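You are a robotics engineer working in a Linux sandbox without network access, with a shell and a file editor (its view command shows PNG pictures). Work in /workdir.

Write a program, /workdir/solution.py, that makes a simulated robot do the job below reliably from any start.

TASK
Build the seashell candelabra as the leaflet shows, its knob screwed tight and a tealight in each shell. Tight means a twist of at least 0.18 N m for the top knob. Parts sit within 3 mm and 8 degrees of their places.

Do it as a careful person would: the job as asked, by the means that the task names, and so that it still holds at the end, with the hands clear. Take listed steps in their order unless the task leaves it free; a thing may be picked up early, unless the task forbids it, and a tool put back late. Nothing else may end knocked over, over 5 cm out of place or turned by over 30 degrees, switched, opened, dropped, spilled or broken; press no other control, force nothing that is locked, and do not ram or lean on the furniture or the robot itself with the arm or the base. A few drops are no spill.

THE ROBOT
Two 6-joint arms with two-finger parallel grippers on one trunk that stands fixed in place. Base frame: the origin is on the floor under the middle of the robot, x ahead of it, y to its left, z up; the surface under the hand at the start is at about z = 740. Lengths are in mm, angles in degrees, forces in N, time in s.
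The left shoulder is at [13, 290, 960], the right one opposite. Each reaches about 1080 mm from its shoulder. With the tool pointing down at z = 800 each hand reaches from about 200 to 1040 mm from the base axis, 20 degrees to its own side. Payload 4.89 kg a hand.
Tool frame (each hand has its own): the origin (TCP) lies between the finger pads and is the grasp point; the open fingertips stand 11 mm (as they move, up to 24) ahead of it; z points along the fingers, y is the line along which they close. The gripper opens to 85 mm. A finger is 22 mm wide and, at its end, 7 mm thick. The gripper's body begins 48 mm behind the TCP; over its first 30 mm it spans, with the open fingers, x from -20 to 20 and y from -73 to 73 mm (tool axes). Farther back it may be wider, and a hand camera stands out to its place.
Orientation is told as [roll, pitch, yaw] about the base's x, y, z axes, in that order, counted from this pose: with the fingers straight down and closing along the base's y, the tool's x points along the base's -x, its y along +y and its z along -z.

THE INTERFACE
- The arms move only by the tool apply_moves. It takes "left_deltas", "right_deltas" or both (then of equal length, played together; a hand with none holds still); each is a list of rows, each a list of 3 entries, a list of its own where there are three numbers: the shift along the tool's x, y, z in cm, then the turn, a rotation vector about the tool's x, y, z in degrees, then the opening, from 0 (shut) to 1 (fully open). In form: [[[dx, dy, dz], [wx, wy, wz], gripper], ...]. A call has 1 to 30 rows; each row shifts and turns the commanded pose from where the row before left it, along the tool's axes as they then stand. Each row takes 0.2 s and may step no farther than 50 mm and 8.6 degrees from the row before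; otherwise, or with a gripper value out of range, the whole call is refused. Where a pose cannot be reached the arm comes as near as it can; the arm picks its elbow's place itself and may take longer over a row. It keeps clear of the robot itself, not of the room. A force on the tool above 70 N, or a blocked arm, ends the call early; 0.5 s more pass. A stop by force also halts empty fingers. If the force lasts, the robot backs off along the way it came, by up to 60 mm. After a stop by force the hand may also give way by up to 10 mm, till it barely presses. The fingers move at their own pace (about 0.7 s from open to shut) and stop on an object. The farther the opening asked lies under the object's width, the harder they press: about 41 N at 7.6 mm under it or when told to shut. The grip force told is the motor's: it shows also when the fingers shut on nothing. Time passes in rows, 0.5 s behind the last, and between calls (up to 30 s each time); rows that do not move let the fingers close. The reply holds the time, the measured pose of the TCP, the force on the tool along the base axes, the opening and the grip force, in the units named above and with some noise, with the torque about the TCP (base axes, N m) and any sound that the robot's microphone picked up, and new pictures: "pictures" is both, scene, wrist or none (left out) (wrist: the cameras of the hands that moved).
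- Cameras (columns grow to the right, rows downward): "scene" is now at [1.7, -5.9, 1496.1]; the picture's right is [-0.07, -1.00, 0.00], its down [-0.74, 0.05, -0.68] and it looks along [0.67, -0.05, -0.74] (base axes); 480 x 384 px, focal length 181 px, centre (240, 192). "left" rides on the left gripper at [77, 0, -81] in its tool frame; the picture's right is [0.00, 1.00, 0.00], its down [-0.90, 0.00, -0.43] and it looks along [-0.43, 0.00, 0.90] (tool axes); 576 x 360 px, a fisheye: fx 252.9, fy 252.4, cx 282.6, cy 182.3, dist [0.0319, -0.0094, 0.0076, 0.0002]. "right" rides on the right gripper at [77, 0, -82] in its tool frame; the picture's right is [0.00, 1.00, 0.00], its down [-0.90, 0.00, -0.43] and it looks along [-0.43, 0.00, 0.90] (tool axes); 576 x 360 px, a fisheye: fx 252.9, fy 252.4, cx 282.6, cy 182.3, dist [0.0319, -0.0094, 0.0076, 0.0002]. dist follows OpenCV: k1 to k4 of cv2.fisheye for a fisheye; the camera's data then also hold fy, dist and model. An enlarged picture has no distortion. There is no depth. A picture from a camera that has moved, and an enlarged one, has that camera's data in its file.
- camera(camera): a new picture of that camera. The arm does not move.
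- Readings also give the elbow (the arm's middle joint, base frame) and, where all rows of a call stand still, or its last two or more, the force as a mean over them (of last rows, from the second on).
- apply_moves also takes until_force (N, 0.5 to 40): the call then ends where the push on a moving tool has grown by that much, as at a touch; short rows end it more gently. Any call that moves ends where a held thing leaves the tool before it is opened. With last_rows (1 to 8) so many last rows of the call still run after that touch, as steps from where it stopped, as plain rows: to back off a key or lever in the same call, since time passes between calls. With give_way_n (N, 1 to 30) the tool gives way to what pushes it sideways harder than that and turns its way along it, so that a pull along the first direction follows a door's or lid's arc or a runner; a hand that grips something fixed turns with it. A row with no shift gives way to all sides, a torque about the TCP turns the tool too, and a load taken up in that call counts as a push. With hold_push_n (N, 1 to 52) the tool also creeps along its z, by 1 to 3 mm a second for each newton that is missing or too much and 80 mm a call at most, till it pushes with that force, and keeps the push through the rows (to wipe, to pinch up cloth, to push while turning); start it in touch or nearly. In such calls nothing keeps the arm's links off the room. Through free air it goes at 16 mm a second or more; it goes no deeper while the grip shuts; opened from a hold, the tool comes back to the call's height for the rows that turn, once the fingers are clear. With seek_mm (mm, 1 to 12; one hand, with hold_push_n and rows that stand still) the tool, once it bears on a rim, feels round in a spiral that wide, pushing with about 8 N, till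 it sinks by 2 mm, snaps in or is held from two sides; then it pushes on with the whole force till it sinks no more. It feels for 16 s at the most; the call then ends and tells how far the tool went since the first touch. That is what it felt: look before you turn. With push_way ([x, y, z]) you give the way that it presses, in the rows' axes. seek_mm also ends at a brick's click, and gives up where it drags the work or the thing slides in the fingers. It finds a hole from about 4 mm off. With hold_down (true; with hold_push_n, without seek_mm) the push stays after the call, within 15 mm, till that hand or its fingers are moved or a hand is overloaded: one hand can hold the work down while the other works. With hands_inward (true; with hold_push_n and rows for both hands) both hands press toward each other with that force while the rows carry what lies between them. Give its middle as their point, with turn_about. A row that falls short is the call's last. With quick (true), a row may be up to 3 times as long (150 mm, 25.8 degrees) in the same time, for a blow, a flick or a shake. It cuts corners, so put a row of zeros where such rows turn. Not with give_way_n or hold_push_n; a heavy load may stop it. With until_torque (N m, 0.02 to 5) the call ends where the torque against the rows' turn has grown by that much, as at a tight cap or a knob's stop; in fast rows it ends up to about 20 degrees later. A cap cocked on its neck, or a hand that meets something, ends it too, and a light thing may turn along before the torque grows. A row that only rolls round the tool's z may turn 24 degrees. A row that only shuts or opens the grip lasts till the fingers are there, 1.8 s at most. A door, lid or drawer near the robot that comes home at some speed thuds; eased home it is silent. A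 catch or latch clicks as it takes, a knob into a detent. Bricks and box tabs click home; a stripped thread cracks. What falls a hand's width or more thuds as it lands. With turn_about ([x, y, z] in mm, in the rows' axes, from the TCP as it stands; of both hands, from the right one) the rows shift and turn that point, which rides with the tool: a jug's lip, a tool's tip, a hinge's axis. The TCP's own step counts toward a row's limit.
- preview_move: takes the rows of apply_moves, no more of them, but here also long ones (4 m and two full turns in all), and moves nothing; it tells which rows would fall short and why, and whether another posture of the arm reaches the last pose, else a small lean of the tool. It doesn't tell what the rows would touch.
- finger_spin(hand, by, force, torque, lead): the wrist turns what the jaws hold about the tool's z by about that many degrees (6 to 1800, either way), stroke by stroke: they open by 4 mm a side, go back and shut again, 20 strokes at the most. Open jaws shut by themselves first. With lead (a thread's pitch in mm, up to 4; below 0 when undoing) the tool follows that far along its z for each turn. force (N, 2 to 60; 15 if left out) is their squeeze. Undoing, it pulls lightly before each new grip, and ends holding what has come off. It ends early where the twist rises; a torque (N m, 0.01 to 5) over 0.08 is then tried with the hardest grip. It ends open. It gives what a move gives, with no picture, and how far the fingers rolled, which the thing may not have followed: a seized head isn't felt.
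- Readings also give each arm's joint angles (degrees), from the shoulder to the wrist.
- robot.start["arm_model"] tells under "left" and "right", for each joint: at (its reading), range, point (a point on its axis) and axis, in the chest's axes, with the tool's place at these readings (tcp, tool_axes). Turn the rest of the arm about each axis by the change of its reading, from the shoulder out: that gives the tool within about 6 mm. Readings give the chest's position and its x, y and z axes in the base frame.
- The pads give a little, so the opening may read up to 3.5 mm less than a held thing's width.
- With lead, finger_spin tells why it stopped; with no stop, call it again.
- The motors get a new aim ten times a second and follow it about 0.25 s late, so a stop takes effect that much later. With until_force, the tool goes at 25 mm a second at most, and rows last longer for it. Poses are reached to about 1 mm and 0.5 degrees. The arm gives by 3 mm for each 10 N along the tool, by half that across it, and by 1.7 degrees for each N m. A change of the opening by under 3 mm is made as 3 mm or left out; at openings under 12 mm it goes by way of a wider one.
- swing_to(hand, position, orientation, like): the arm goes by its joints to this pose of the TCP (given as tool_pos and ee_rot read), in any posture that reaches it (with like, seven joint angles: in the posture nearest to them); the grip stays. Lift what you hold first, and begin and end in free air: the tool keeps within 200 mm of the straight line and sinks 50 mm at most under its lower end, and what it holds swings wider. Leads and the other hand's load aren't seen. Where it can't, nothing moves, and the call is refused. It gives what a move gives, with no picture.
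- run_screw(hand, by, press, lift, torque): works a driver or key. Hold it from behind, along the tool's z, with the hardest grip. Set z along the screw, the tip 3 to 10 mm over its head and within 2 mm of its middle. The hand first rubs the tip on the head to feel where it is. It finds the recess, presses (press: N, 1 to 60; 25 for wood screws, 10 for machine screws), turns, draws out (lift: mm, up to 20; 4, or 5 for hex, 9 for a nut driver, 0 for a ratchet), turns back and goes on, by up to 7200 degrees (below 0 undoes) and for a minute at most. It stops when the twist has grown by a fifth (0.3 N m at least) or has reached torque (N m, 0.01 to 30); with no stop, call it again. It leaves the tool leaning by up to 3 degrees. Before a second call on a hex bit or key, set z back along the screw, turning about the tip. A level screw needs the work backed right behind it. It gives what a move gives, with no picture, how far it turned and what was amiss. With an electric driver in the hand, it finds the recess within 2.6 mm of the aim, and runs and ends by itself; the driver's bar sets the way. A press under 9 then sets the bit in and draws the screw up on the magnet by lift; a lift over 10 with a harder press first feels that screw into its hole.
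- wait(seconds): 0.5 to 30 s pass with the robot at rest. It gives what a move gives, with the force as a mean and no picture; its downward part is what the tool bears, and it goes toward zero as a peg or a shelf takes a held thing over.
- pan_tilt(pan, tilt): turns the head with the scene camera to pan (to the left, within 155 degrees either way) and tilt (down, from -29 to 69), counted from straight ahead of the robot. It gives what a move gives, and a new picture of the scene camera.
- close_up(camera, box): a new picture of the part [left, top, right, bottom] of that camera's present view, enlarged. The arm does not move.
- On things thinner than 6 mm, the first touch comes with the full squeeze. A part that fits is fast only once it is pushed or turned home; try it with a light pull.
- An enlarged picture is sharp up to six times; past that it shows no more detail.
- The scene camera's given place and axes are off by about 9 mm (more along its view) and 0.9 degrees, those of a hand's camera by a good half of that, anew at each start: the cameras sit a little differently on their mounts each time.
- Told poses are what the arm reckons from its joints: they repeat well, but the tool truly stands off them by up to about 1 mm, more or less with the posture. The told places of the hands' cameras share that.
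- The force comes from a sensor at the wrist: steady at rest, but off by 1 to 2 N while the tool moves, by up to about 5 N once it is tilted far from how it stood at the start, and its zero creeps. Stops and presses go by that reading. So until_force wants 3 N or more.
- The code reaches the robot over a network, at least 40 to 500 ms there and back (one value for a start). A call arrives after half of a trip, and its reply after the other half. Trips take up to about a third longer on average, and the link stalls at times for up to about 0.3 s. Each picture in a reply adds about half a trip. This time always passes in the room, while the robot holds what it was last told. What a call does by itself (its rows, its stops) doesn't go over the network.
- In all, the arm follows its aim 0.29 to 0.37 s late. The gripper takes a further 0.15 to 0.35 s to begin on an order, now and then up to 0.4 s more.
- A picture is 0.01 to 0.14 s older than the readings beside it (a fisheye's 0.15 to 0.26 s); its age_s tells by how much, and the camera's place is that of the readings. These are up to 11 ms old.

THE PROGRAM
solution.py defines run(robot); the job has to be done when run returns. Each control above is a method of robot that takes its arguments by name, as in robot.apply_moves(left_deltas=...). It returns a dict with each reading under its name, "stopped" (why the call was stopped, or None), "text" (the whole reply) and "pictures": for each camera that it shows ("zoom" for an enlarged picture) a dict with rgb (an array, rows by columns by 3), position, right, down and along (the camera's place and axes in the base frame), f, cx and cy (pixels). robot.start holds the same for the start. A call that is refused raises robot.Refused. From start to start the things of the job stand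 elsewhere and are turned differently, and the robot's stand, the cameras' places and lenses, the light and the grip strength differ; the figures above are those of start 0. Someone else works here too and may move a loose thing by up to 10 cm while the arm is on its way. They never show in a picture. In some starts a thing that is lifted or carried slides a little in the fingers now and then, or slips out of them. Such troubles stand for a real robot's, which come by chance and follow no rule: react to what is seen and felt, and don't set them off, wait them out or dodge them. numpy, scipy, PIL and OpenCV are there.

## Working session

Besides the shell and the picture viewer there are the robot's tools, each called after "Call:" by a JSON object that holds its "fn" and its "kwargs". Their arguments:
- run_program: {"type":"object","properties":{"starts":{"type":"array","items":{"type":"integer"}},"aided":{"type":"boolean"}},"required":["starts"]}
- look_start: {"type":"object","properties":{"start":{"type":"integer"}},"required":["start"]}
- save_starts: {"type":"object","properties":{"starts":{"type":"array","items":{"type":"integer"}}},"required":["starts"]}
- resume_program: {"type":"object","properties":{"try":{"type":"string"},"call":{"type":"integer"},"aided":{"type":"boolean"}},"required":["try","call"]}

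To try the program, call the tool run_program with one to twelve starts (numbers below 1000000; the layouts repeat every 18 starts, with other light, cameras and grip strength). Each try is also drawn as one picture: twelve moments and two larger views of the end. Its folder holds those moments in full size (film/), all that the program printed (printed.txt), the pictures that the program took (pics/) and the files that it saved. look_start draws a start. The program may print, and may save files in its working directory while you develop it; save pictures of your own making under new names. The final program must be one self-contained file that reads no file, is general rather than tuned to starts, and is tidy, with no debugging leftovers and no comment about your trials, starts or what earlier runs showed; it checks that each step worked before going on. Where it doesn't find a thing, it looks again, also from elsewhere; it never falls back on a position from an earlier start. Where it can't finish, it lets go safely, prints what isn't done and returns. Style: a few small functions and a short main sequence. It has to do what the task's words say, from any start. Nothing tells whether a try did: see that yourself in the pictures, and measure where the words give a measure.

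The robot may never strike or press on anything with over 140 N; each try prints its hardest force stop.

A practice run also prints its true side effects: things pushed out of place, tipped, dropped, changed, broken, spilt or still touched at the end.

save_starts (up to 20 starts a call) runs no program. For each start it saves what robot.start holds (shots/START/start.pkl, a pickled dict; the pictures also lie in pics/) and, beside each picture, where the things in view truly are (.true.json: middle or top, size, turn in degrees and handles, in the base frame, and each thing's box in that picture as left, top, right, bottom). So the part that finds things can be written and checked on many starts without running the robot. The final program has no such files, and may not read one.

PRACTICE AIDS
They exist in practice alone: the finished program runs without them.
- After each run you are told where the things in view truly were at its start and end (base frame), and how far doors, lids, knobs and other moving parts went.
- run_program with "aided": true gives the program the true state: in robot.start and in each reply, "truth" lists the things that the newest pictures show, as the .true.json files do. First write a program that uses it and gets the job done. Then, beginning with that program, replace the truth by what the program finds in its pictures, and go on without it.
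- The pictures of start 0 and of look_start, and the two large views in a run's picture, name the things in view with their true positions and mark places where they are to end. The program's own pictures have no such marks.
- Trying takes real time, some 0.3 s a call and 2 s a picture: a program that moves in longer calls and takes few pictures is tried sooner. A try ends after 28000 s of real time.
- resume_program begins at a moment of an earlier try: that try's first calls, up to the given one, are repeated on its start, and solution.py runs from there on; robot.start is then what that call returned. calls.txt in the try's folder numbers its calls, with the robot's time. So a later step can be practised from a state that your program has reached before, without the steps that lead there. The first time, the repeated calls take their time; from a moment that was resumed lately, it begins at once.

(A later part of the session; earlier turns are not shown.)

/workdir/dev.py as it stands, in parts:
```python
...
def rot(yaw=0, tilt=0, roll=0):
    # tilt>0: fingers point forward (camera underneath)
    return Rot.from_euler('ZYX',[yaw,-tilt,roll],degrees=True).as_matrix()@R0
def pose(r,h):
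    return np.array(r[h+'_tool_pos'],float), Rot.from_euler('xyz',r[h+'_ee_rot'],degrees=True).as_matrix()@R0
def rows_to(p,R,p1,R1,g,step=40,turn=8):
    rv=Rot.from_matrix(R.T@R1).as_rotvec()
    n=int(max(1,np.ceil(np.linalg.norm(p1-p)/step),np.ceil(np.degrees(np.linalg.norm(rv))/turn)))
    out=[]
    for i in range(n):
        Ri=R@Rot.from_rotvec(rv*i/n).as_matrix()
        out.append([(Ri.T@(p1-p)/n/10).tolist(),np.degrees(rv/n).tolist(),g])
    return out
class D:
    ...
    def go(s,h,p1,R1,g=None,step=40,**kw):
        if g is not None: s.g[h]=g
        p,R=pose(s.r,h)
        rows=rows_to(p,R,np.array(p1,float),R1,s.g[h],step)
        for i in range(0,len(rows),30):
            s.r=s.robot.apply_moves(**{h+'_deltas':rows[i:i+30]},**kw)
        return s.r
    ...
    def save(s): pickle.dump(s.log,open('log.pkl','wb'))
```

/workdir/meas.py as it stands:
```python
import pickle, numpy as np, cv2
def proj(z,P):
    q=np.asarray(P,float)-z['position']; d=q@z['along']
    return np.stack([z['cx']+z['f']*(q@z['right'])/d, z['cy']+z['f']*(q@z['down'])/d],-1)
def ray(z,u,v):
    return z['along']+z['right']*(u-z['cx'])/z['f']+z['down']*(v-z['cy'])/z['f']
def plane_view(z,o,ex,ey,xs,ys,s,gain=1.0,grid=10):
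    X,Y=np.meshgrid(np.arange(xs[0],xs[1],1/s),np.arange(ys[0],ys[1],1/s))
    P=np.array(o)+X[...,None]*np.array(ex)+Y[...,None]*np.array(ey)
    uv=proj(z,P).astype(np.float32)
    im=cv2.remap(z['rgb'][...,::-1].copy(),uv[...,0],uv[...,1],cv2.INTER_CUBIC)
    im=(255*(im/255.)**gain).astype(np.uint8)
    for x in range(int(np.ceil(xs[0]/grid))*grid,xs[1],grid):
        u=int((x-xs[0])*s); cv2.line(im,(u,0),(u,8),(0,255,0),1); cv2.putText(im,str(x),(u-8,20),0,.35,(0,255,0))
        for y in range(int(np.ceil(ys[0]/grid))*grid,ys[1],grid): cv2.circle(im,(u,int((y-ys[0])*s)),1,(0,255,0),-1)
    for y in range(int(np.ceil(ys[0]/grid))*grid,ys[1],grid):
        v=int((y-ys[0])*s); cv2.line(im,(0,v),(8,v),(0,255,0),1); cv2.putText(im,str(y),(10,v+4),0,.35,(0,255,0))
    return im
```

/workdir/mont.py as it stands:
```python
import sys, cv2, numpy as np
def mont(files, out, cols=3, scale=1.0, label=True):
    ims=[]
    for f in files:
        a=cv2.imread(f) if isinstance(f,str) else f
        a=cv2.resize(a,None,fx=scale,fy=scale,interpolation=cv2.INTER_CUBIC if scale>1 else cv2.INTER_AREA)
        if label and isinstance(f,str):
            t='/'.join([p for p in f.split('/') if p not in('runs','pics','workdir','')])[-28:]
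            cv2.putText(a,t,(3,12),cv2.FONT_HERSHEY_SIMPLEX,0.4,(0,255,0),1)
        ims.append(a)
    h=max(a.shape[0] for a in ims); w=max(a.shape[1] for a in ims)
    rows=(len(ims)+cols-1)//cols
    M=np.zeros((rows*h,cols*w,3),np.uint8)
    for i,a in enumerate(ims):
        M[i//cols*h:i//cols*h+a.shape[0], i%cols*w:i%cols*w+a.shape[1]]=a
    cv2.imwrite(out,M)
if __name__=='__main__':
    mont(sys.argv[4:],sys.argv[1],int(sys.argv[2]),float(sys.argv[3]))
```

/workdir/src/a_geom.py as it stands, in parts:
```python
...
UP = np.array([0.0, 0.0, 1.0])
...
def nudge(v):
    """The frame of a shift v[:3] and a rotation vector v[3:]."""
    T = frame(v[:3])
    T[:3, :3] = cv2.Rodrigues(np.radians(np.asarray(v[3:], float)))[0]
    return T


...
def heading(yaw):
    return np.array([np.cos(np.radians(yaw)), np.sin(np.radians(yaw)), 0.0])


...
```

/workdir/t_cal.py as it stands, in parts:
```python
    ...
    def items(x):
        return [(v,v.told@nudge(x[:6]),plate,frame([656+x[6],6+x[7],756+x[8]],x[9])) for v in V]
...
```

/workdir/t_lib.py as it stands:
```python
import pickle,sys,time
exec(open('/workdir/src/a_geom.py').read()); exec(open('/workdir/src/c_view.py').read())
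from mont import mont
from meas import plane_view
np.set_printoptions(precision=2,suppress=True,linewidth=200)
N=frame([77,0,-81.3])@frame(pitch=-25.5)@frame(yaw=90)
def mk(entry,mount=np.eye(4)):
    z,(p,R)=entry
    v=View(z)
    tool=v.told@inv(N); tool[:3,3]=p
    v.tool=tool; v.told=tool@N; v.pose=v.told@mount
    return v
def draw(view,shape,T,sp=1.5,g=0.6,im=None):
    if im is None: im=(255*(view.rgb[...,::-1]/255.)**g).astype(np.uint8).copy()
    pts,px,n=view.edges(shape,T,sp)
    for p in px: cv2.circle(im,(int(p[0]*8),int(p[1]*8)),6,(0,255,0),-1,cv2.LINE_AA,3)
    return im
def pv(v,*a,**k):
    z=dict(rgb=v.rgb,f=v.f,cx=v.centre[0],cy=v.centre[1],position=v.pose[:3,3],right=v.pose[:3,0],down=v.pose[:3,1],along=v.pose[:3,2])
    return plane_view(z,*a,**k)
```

View /workdir/tmp/a.png

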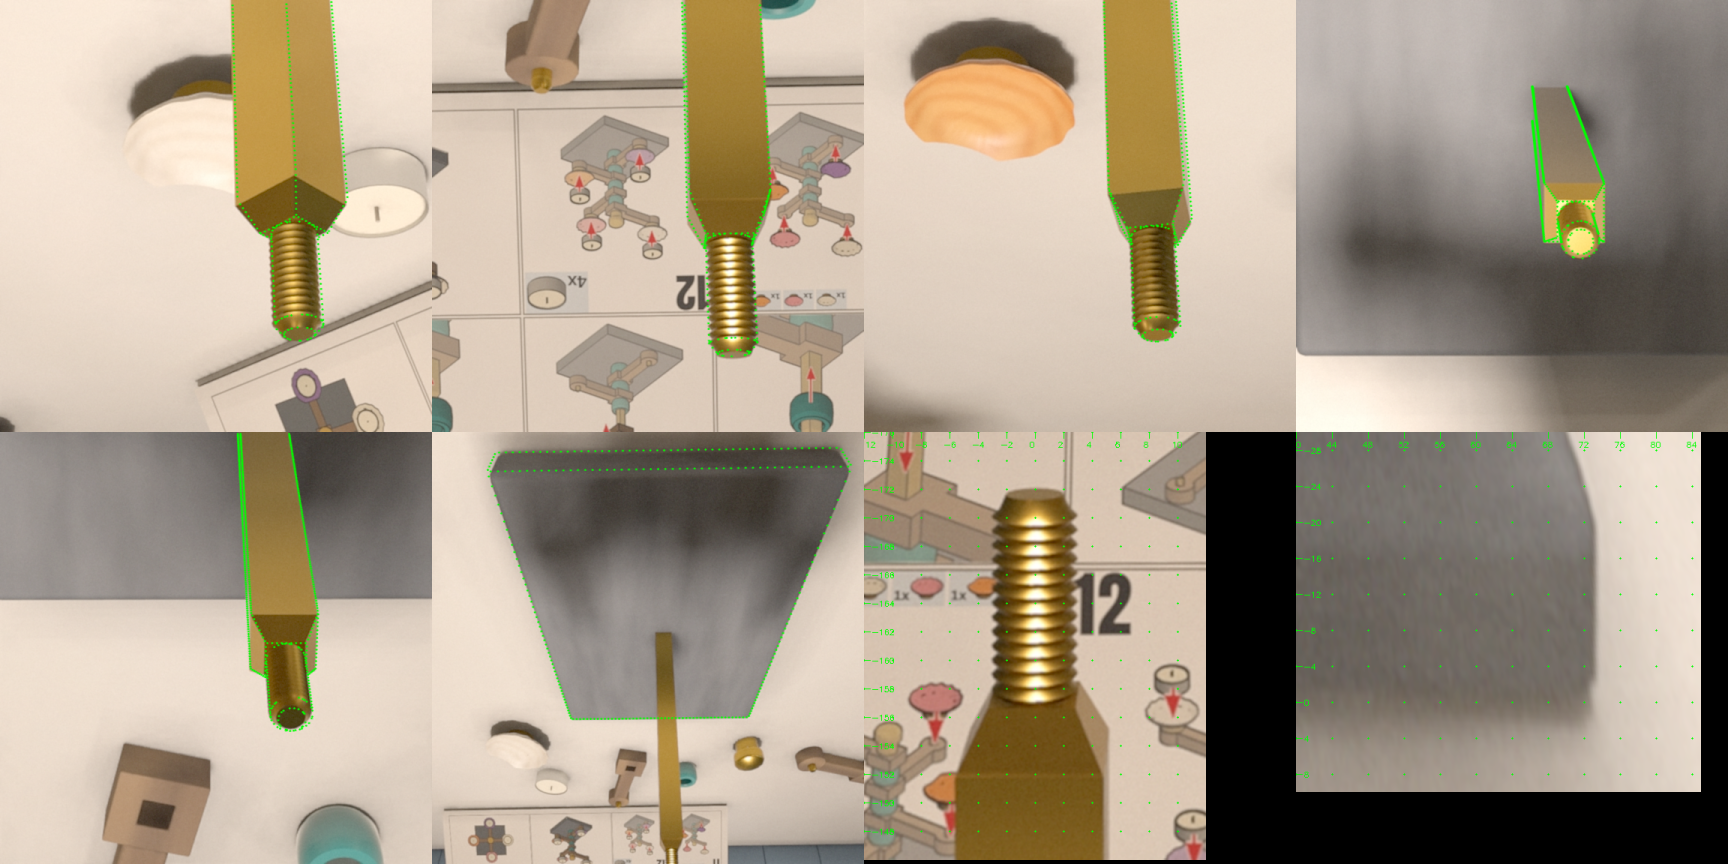

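```bash
cd /workdir && cat > t5.py <<'EOF'
exec(open('t_lib.py').read())
L=pickle.load(open('runs/006_start0/log.pkl','rb'))
M=nudge(pickle.load(open('tmp/cal0.pkl','rb'))[:6])
V={k:mk(e,M) for k,e in L.items()}
e=heading(-161); n=heading(-71)
ims=[pv(V['arm1'],[730,321,755],e,-n,(-62,62),(-20,20),9,0.6,5), pv(V['arm3'],np.array([730,321,740])-15*n,e,-UP,(-62,62),(-30,5),9,0.6,5)]
a=np.vstack([i[:,:1116] for i in ims])
e=heading(19+90)
b=pv(V['bead2'],[660,215,740],-e,-UP,(-18,18),(-28,6),15,0.6,2*2)
c=pv(V['knob2'],[793,98,740],-e,-UP,(-18,18),(-34,6),15,0.6,4)
d=pv(V['bead0'],[660,215,760],[0,1,0],[1,0,0],(-18,18),(-18,18),15,0.6,4)
mont([b,c,d],'tmp/b.png',3,1)
cv2.imwrite('tmp/a.png',a)
mont([cv2.imread(f'runs/006_start0/{k}.png') for k in ['fing0','fing2','fing5','knob0','knob1','knob3']],'tmp/c.png',3,0.8)
EOF
python3 t5.py
```

```text
(no output)
```

View /workdir/tmp/a.png

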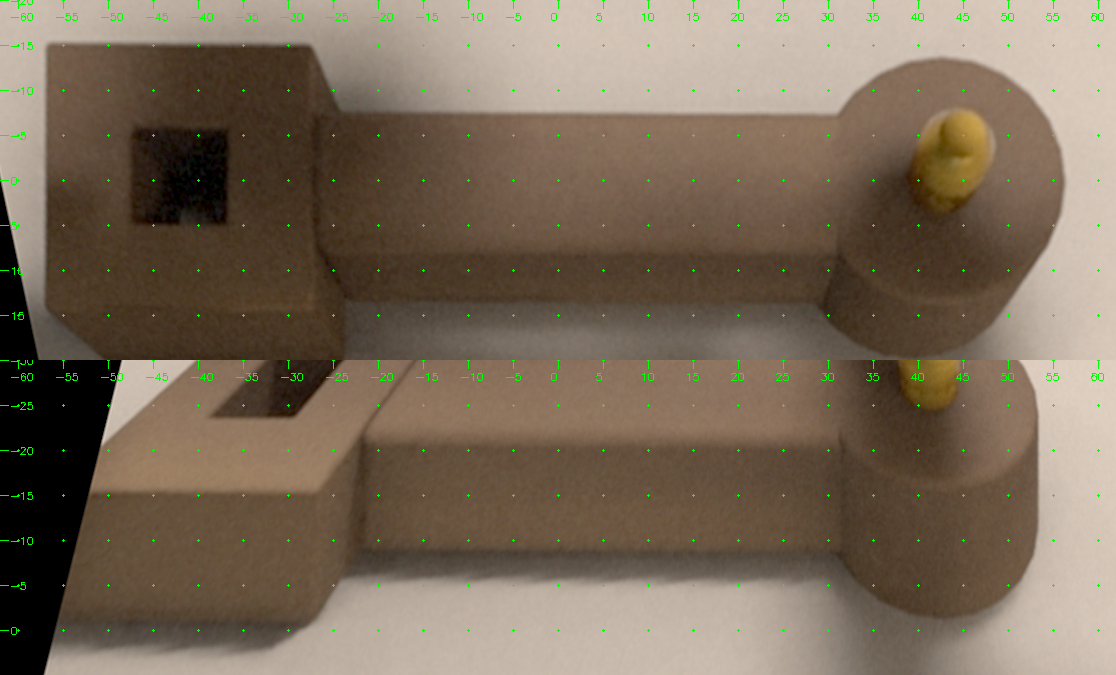

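View /workdir/tmp/b.png

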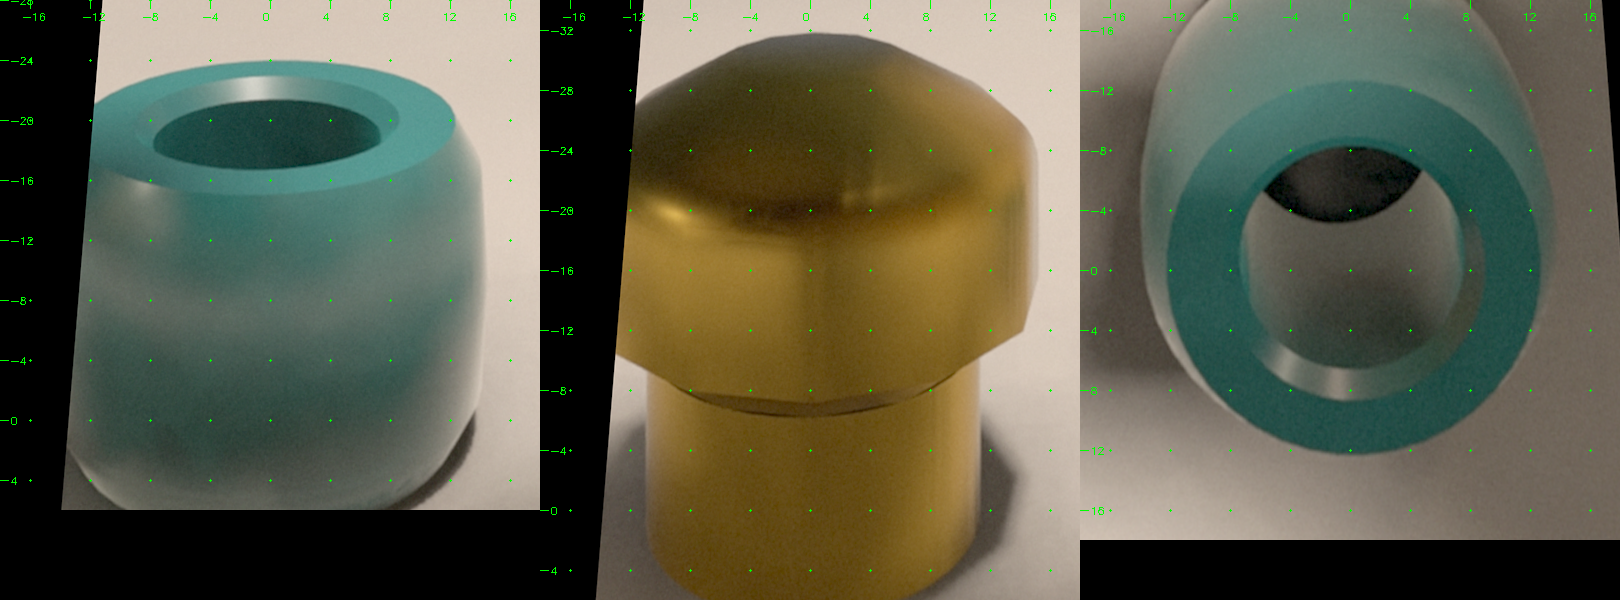

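View /workdir/tmp/c.png

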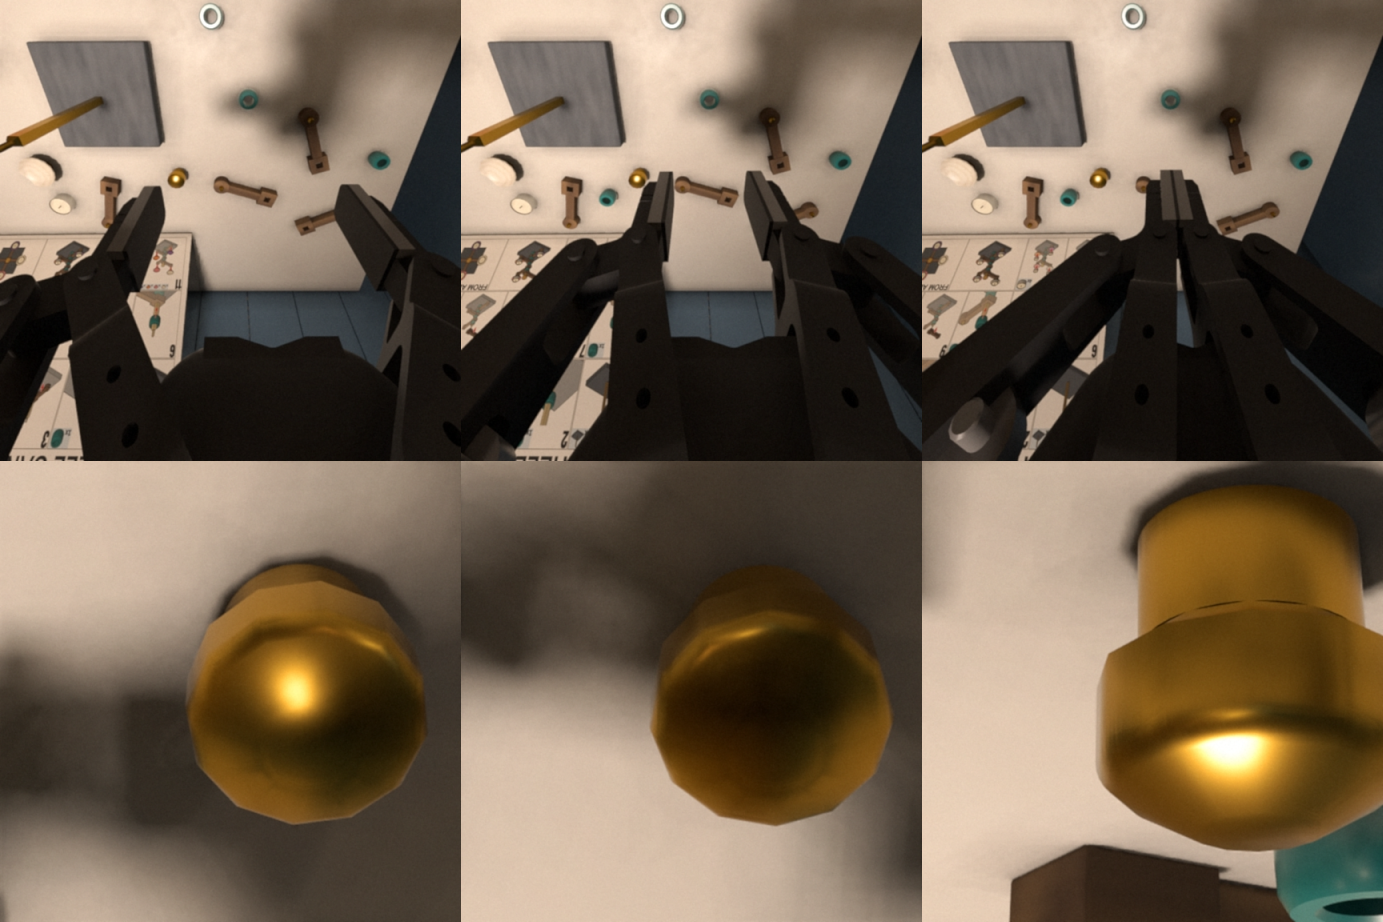

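```bash
cd /workdir && cat > t5.py <<'EOF'
exec(open('t_lib.py').read())
L=pickle.load(open('runs/006_start0/log.pkl','rb'))
M=nudge(pickle.load(open('tmp/cal0.pkl','rb'))[:6])
ims=[]
for k,op in [(0,85.3),(1,59),(3,25.2),(5,0)]:
    v=mk(L[f'fing{k}'],M); v.pose=N@M
    ims.append(pv(v,[11,op/2,0],[0,1,0],[0,0,-1],(-16,20),(-30,30),10,0.45,4))
for k,op in [(0,85.3),(1,59)]:
    v=mk(L[f'fing{k}'],M); v.pose=N@M
    ims.append(pv(v,[0,op/2,0],[1,0,0],[0,0,-1],(-18,18),(-30,30),10,0.45,4))
for k,op in [(0,85.3),(2,38.5)]:
    v=mk(L[f'fing{k}'],M); v.pose=N@M
    ims.append(pv(v,[11,-op/2,0],[0,-1,0],[0,0,-1],(-16,20),(-30,30),10,0.45,4))
mont(ims,'tmp/a.png',4,1)
EOF
python3 t5.py
```

```text
(no output)
```

View /workdir/tmp/a.png

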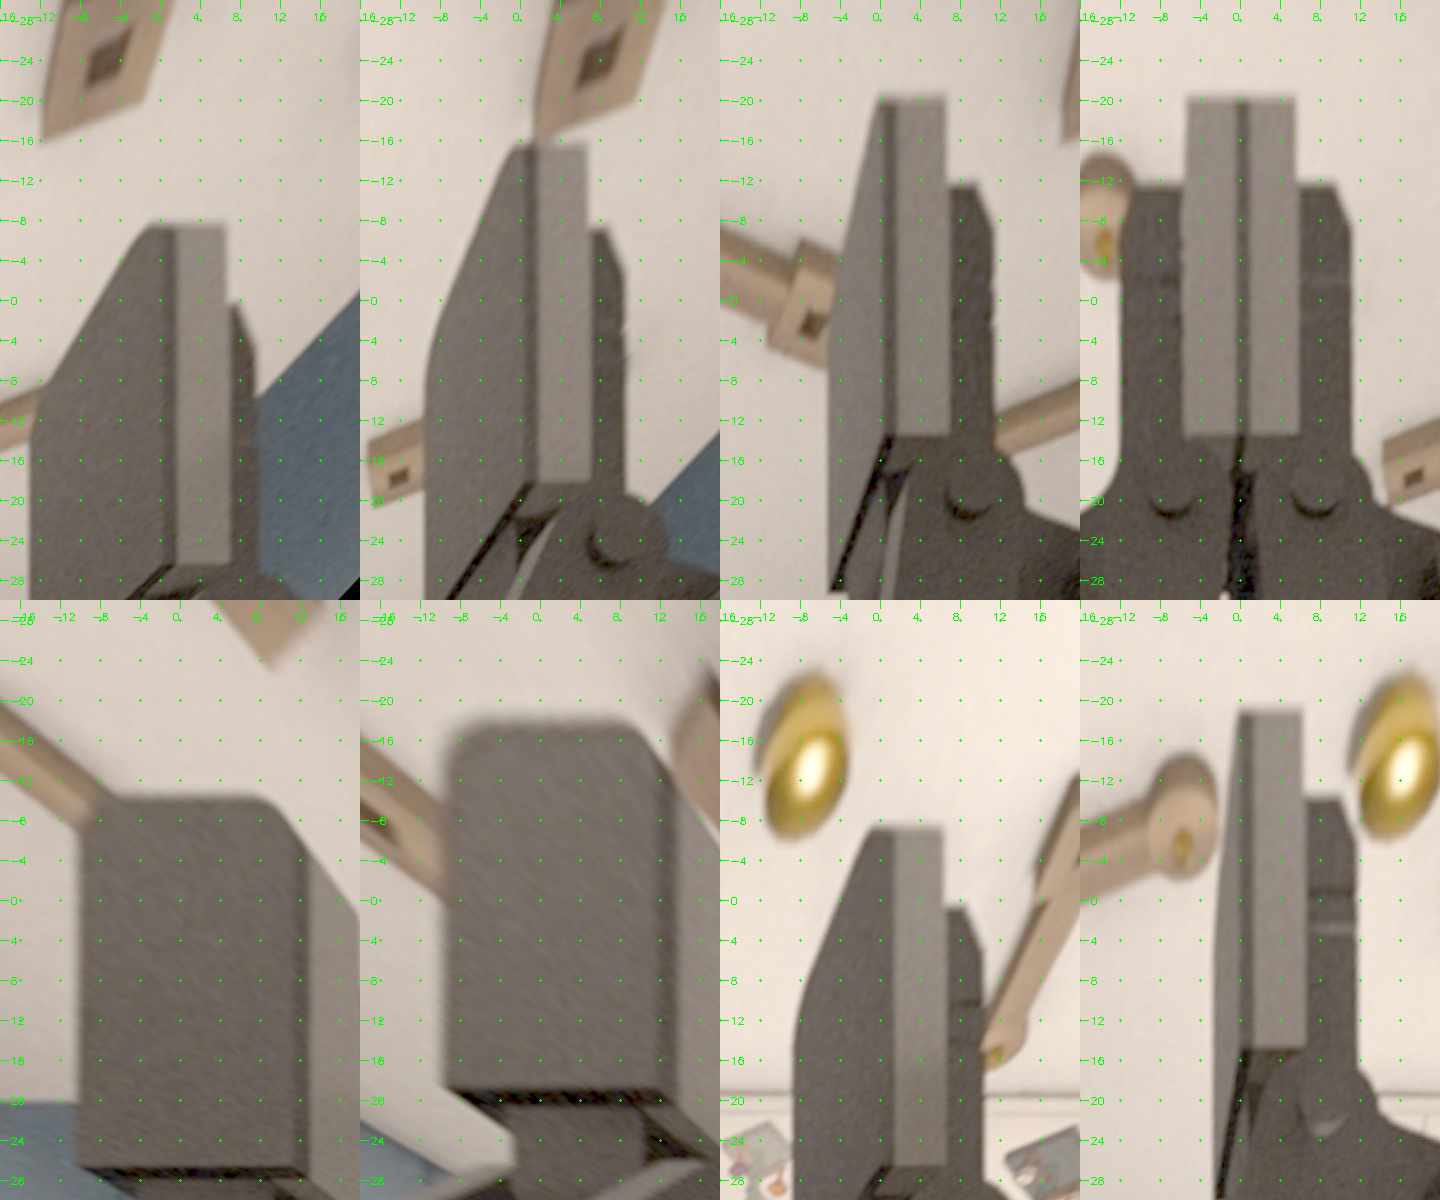

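```bash
cd /workdir && cat runs/004_start3/calls.txt; python3 mont.py tmp/a.png 3 1.1 runs/004_start{3,0,4}/pics/002_scene.png
```

```text
1 2.1 s apply_moves
2 3.4 s pan_tilt
3 3.9 s close_up
4 4.3 s close_up
```

View /workdir/tmp/a.png

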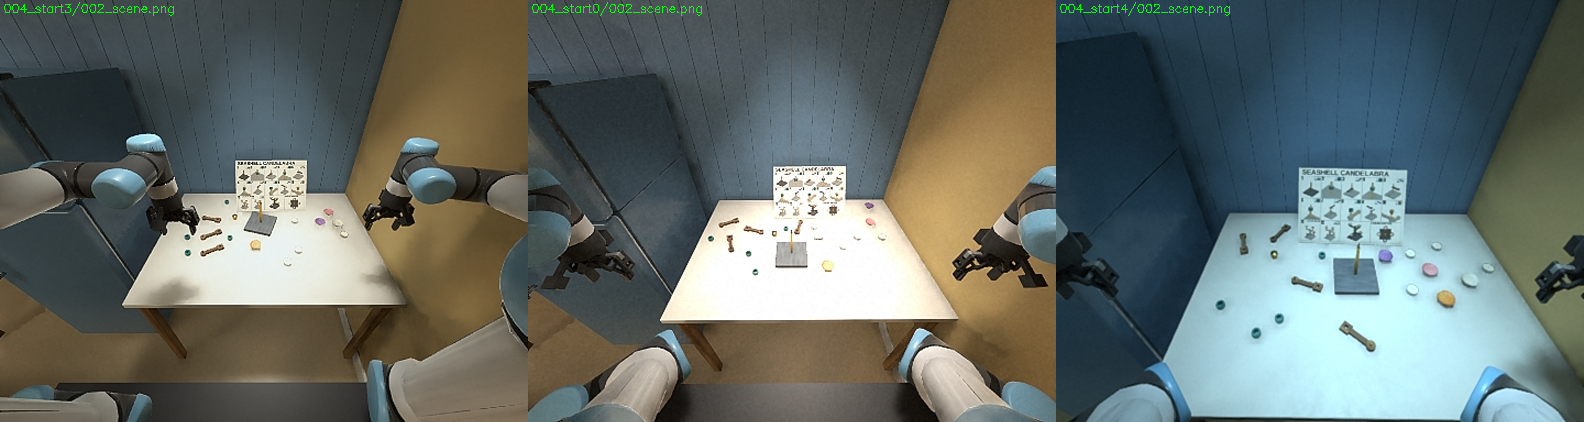

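```bash
cd /workdir && cat > solution.py <<'EOF'
import sys; sys.path.insert(0,'/workdir')
from dev import *
def run(robot):
    s = robot.start
    def rows(p, tgt, n=10):
        d = (np.array(tgt)-np.array(p))/n/10
        return [[[-d[0], d[1], -d[2]],[0,0,0],1]]*n
    r = robot.apply_moves(left_deltas=rows(s['left_tool_pos'],[330,480,1050],14), right_deltas=rows(s['right_tool_pos'],[330,-480,1050],14))
    print(r['text'])
    d=D(robot); d.r=r
    h='left'
    d.go(h,[500,250,950],rot(0,0)); print(d.r['left_tool_pos'],d.r['left_ee_rot'],d.r['time_s'])
    for i in range(3):
        d.r=robot.wait(seconds=0.5); print('w',d.r['left_tool_pos'],d.r['left_ee_rot'],d.r['left_force'],d.r['time_s'])
    for st in [0,0,.03,.03,.03,.03,-.03,-.03,-.03,-.03,.1,-.1,.1,-.1]:
        d.r=robot.apply_moves(left_deltas=[[[0,st,0],[0,0,0],1]]); print(st,d.r['left_tool_pos'],d.r['left_ee_rot'],d.r['left_force'],d.r['time_s'])
    for i in range(3):
        d.go(h,[600,200,900],rot(30,40)); print(d.r['left_tool_pos'],d.r['left_ee_rot'],d.r['left_force'],d.r['time_s'])
    for i in range(6):
        d.r=robot.apply_moves(left_deltas=[[(rot(30,40).T@[0,0,-2]).tolist(),[0,0,0],1]]+[[[0,0,0],[0,0,0],1]]*3); print('dn',d.r['left_tool_pos'],d.r['left_ee_rot'],d.r['left_force'],d.r['left_moment'],d.r['time_s'])
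    print(d.r['text'])
EOF
python3 - <<'EOF'
import json,numpy as np,cv2
from meas import *
from mont import mont
ims=[]
for s in (0,3):
    z={k:np.array(v) for k,v in json.load(open(f'runs/004_start{s}/pics/002_scene.json')).items()}
    z['rgb']=cv2.imread(f'runs/004_start{s}/pics/002_scene.png')[...,::-1]
    for h in (740,0):
        ims.append(plane_view(z,[0,0,h],[0,-1,0],[-1,0,0],(-1000,1000),(-1500,0),0.4,0.7,100))
mont(ims,'tmp/a.png',2)
EOF
```

```text
(no output)
```

Call:
{"fn": "run_program", "kwargs": {"starts": [3], "aided": true}}

```text
start 3: the program ran to its end; ended at 38 s after 28 calls; force stops 0; side effects: none; picture: runs/007_start3/film.png
truly, at the start (base frame, mm): candelabra base middle [860.0, 11.0, 826.0], turned -17.0 degrees; spacer bead middle [752.0, 170.0, 750.0], turned -77.0 degrees; driftwood arm middle [779.0, 274.0, 751.0], turned 120.0 degrees; shell dish middle [874.0, -320.0, 750.0], turned 16.0 degrees; tealight middle [600.0, -115.0, 748.0], turned 122.0 degrees; spacer bead middle [653.0, 360.0, 750.0], turned 51.0 degrees; driftwood arm middle [672.0, 247.0, 751.0], turned 118.0 degrees; shell dish middle [701.0, 37.0, 750.0], turned 86.0 degrees; tealight middle [888.0, -181.0, 748.0], turned 41.0 degrees; spacer bead middle [1070.0, 232.0, 750.0], turned 28.0 degrees; driftwood arm middle [925.0, 450.0, 751.0], turned 89.0 degrees; shell dish middle [962.0, -391.0, 750.0], turned 10.0 degrees; tealight middle [671.0, -174.0, 748.0], turned 17.0 degrees; spacer bead middle [758.0, 393.0, 750.0], turned -49.0 degrees; driftwood arm middle [904.0, 300.0, 751.0], turned 76.0 degrees; shell dish middle [860.0, -415.0, 750.0], turned 38.0 degrees
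truly, at the end (base frame, mm): candelabra base middle [860.0, 11.0, 826.0], turned -17.0 degrees; spacer bead middle [752.0, 170.0, 750.0], turned -77.0 degrees; driftwood arm middle [779.0, 274.0, 751.0], turned 120.0 degrees; shell dish middle [874.0, -320.0, 750.0], turned 16.0 degrees; tealight middle [600.0, -115.0, 748.0], turned 122.0 degrees; spacer bead middle [653.0, 360.0, 750.0], turned 51.0 degrees; driftwood arm middle [672.0, 247.0, 751.0], turned 118.0 degrees; shell dish middle [701.0, 37.0, 750.0], turned 86.0 degrees; tealight middle [888.0, -181.0, 748.0], turned 41.0 degrees; spacer bead middle [1070.0, 232.0, 750.0], turned 28.0 degrees; driftwood arm middle [925.0, 450.0, 751.0], turned 89.0 degrees; shell dish middle [962.0, -391.0, 750.0], turned 10.0 degrees; tealight middle [671.0, -174.0, 748.0], turned 17.0 degrees; spacer bead middle [758.0, 393.0, 750.0], turned -49.0 degrees; driftwood arm middle [904.0, 300.0, 751.0], turned 76.0 degrees; shell dish middle [860.0, -415.0, 750.0], turned 38.0 degrees
0.3, 0.6] 8.6
0 [501.3, 248.8, 950.2] [0.1, -0.3, 0.0] [-0.3, -0.2, 0.6] 9.7
0.03 [501.3, 248.8, 950.2] [0.1, -0.3, 0.0] [0.0, -0.3, 0.5] 10.8
0.03 [501.4, 249.3, 950.0] [0.1, -0.3, 0.0] [-0.2, -0.4, 0.5] 11.9
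0.03 [501.4, 249.8, 950.1] [0.1, -0.3, 0.0] [-0.2, -0.2, 0.4] 13.1
0.03 [501.4, 249.8, 950.1] [0.1, -0.3, 0.0] [-0.2, -0.3, 0.4] 14.2
-0.03 [501.4, 249.8, 950.1] [0.1, -0.3, 0.0] [-0.2, -0.3, 0.5] 15.3
-0.03 [501.4, 249.8, 950.1] [0.1, -0.3, 0.0] [-0.4, -0.4, 0.5] 16.5
-0.03 [501.6, 249.1, 950.0] [0.1, -0.3, 0.0] [-0.1, -0.3, 0.4] 17.6
-0.03 [501.5, 249.1, 950.0] [0.1, -0.3, 0.0] [-0.4, -0.2, 0.4] 18.7
0.1 [501.6, 249.5, 949.9] [0.1, -0.3, 0.0] [-0.1, -0.5, 0.5] 19.8
-0.1 [501.7, 248.9, 949.7] [0.1, -0.3, 0.0] [-0.2, -0.4, 0.5] 21.0
0.1 [501.7, 248.9, 949.7] [0.1, -0.3, 0.0] [0.0, -0.3, 0.5] 22.1
-0.1 [501.1, 249.0, 950.2] [0.1, -0.3, 0.0] [0.0, 0.0, 0.5] 23.2
[600.3, 199.7, 900.1] [-0.2, -39.7, 30.2] [-0.2, -0.8, 0.0] 25.5
[600.2, 200.0, 899.8] [0.4, -39.9, 29.8] [0.3, -0.6, -0.2] 26.6
[599.4, 199.6, 899.7] [0.1, -40.4, 30.0] [0.3, -0.9, -0.5] 27.8
dn [599.4, 199.4, 879.8] [0.1, -40.4, 30.0] [1.0, -0.3, -0.2] [0.04, 0.05, 0.04] 29.5
dn [599.6, 199.9, 860.0] [0.1, -40.4, 30.0] [0.4, -1.1, -0.3] [0.16, 0.0, 0.1] 31.2
dn [599.7, 200.0, 839.6] [0.1, -40.4, 30.0] [0.8, -1.0, -0.2] [0.13, 0.04, 0.08] 32.9
dn [599.7, 200.1, 819.5] [0.1, -40.4, 30.0] [0.8, -0.6, -0.9] [0.12, -0.03, 0.06] 34.6
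dn [599.7, 199.7, 799.5] [0.1, -40.4, 30.0] [0.5, -0.4, -0.2] [0.05, 0.01, 0.03] 36.4
dn [599.7, 199.4, 779.8] [0.1, -40.4, 30.0] [0.7, -1.2, -0.3] [0.16, 0.01, 0.11] 38.2
time_s: 38.2
left_tool_pos: [599.7, 199.4, 779.8]
left_ee_rot: [0.1, -40.4, 30.0]
left_force: [0.7, -1.2, -0.3]
left_mean force: [0.65, -1.07, -0.33]
left_moment: [0.16, 0.01, 0.11]
left_opening: 85.1
left_finger_force: 0.1
left_joint angles: [21.1, 39.4, 0.0, 121.7, 189.2, 120.4, 43.4]
left_elbow: [308.9, 316.1, 1288.1]
right_tool_pos: [539.7, -415.2, 1024.8]
right_ee_rot: [-0.2, -0.2, 0.1]
right_force: [0.3, -0.4, -1.1]
right_mean force: [0.3, -0.36, -1.19]
right_moment: [0.06, 0.05, 0.01]
right_opening: 85.1
right_finger_force: 0.0
right_joint angles: [-15.7, -1.9, 0.0, 109.5, 107.9, 90.1, -15.7]
right_elbow: [47.8, -409.1, 1385.0]
left joints allow a turn about the tool's z of: [210.0, -130.0]
the right forearm leant on something, up to 12 N
chest position: [-0.0, 0.5, 960.1]
chest axes: [[1.0, 0.0, -0.0001], [0.0, 1.0, -0.0005], [0.0001, 0.0005, 1.0]]
head pan, tilt: [0.6, 42.7]
stops so far: 1
```

View /workdir/tmp/a.png

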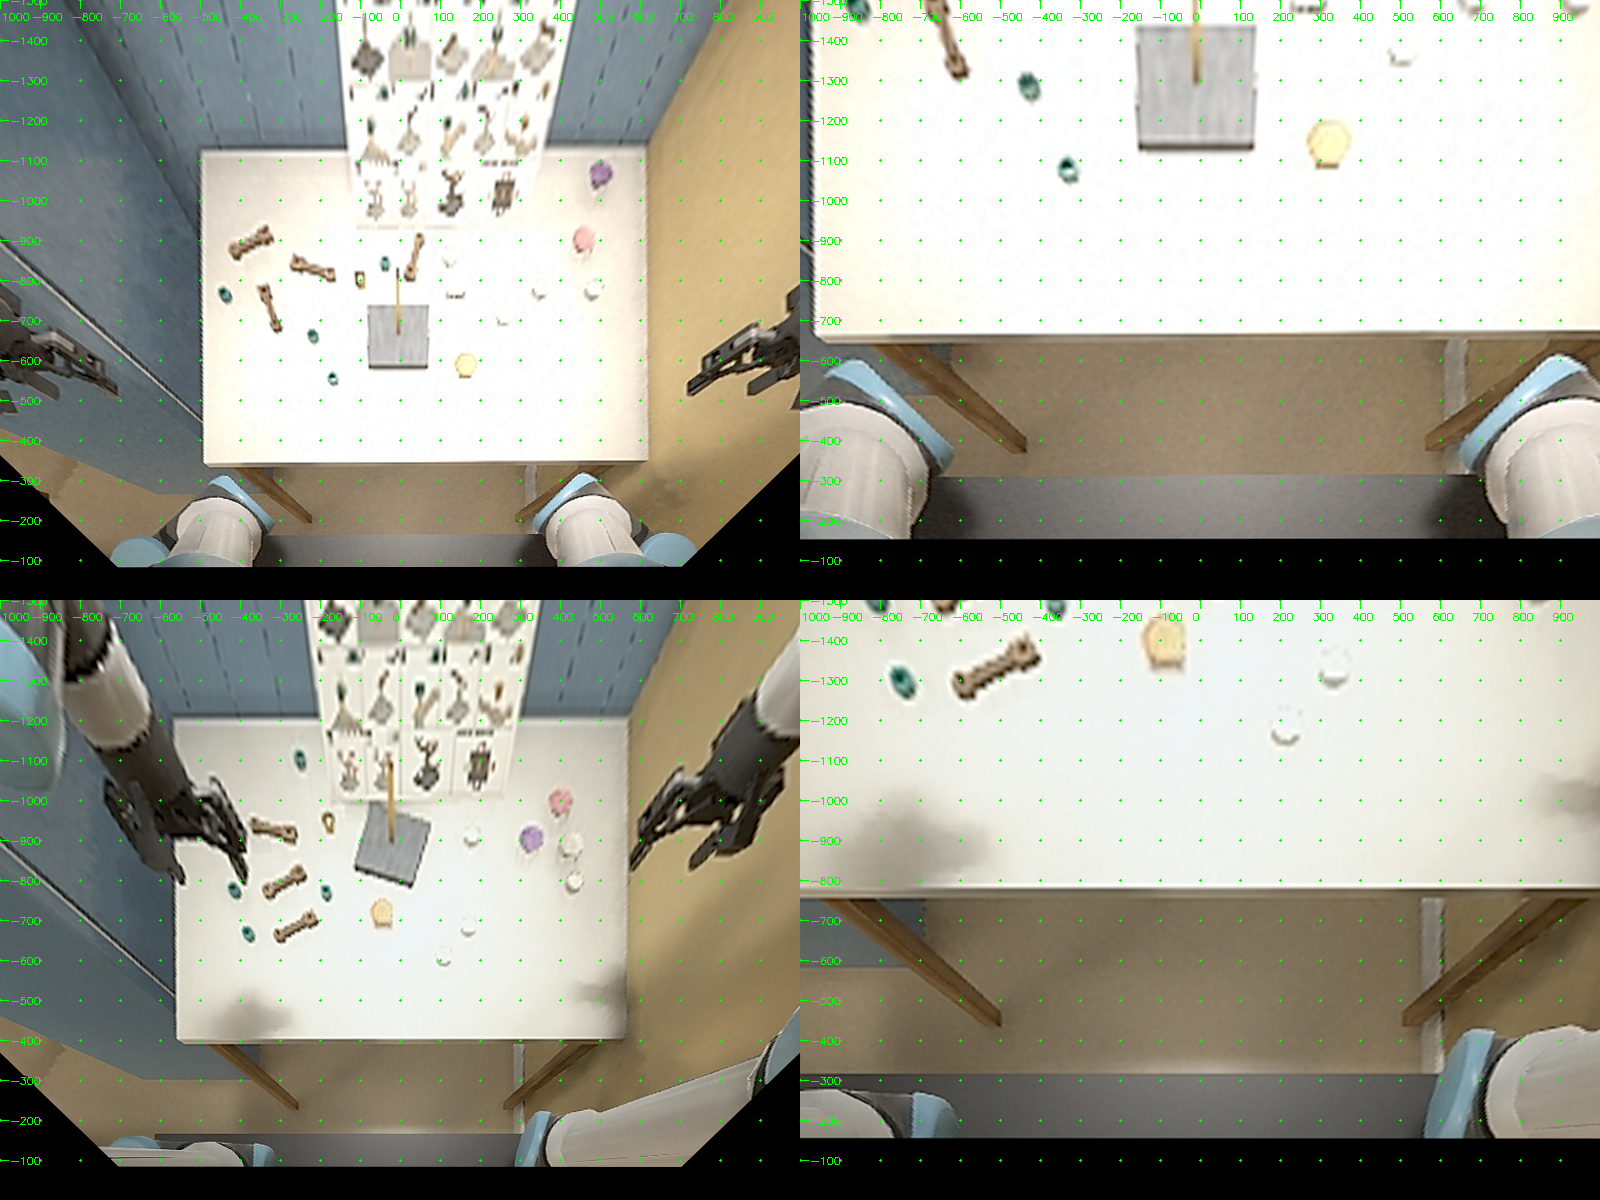

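```bash
cd /workdir
cat > solution.py <<'EOF'
import sys; sys.path.insert(0,'/workdir')
from dev import *
from meas import proj
def run(robot):
    d=D(robot); s=robot.start
    truth={(t['name'],tuple(t['centre'])):t for t in s['truth']}
    def both(tl,tr):
        rl=rows_to(*pose(d.r,'left'),np.array(tl,float),rot(),1,1e9); 
        n=14
        def rr(h,t):
            p,R=pose(d.r,h); return [[(R.T@(np.array(t)-p)/n/10).tolist(),[0,0,0],1]]*n
        d.r=robot.apply_moves(left_deltas=rr('left',tl),right_deltas=rr('right',tr))
        if d.r['stopped']: print(d.r['stopped'])
    both([400,300,1230],[400,-300,1230])
    r=robot.pan_tilt(pan=0,tilt=48); c=r['pictures']['scene']; d.log['scene']=c
    for i,(x0,x1) in enumerate([(230,720),(640,1300)]):
        for j,(y0,y1) in enumerate([(170,700),(-270,270),(-700,-170)]):
            px=proj(c,[[x,y,750] for x in (x0,x1) for y in (y0,y1)])
            lo=np.maximum(px.min(0),0); hi=np.minimum(px.max(0),[480,384])
            r=robot.close_up(camera='scene',box=[*lo,*hi]); d.log[f'tile{i}{j}']=r['pictures']['zoom']
            for t in r['truth']: truth[(t['name'],tuple(t['centre']))]=t
    def aim(h,pts,name,m=8):
        px=np.array([d.px(h,p) for p in pts]); lo=np.clip(px.min(0)-m,0,None); hi=np.minimum(px.max(0)+m,[576,360])
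        r=robot.close_up(camera=h,box=[*lo,*hi]); d.log[name]=(r['pictures']['zoom'],pose(d.r,h)); d.log[name+'_op']=d.r[h+'_opening']; d.log[name+'_truth']=r['truth']
        for t in r['truth']: truth[(t['name'],tuple(t['centre']))]=t
    def go(h,p,R,g=None):
        d.go(h,p,R,g)
        if d.r['stopped']: print(d.r['stopped'])
        d.r=robot.wait(seconds=0.5)
    B=np.array([t['centre'] for t in truth.values() if t['name']=='candelabra base'][0]); B[2]=740
    for h,sg in (('left',1),('right',-1)):
        a=-25*sg
        for k,(yaw,t,g) in enumerate([(a,0,1),(a+60,0,.4),(a-60,20,.7)]):
            e=np.array([np.cos(np.radians(yaw)),np.sin(np.radians(yaw)),0]); r0=np.array([np.cos(np.radians(a)),np.sin(np.radians(a)),0])
            go(h,B+[0,0,235]-20*e-35*r0,rot(yaw,t),g)
            p,R=pose(d.r,h)
            aim(h,[B+[x,y,20] for x in (-95,95) for y in (-95,95)]+[p+R@[11,y,z] for y in (-55,55) for z in (-25,20)],f'{h}_cal{k}')
        go(h,[min(B[0],700),250*sg,1020],rot(0,0),1)
        aim(h,[[x,y*sg,740] for x in (min(B[0],700)-130,min(B[0],700)+350) for y in (0,520)],f'{h}_over')
        kinds=('spacer bead','driftwood arm','top knob') if h=='left' else ('shell dish','tealight','top knob')
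        n=0
        for t in sorted(truth.values(),key=lambda t:t['name']):
            P=np.array(t['centre'])
            if t['name'] in kinds and -60<P[1]*sg<330 and P[0]<840 and norm(P[:2]-B[:2])>170 and n<3 and np.random.rand()<0.8:
                n+=1
                go(h,[P[0]+20,P[1],980],rot(0,0)); go(h,[P[0]+20,P[1],860],rot(0,0))
                aim(h,[P+[x,y,0] for x in (-80,80) for y in (-80,80)],f'{h}_look{n}',0); d.log[f'{h}_look{n}_t']=t
                go(h,[P[0]+20,P[1],980],rot(0,0))
        go(h,[400,300*sg,1230],rot())
    d.log['truth']=list(truth.values()); d.log['start']={k:v for k,v in s.items() if k!='pictures'}
    d.save()
def norm(v): return np.linalg.norm(v)
EOF
```

```text
(no output)
```

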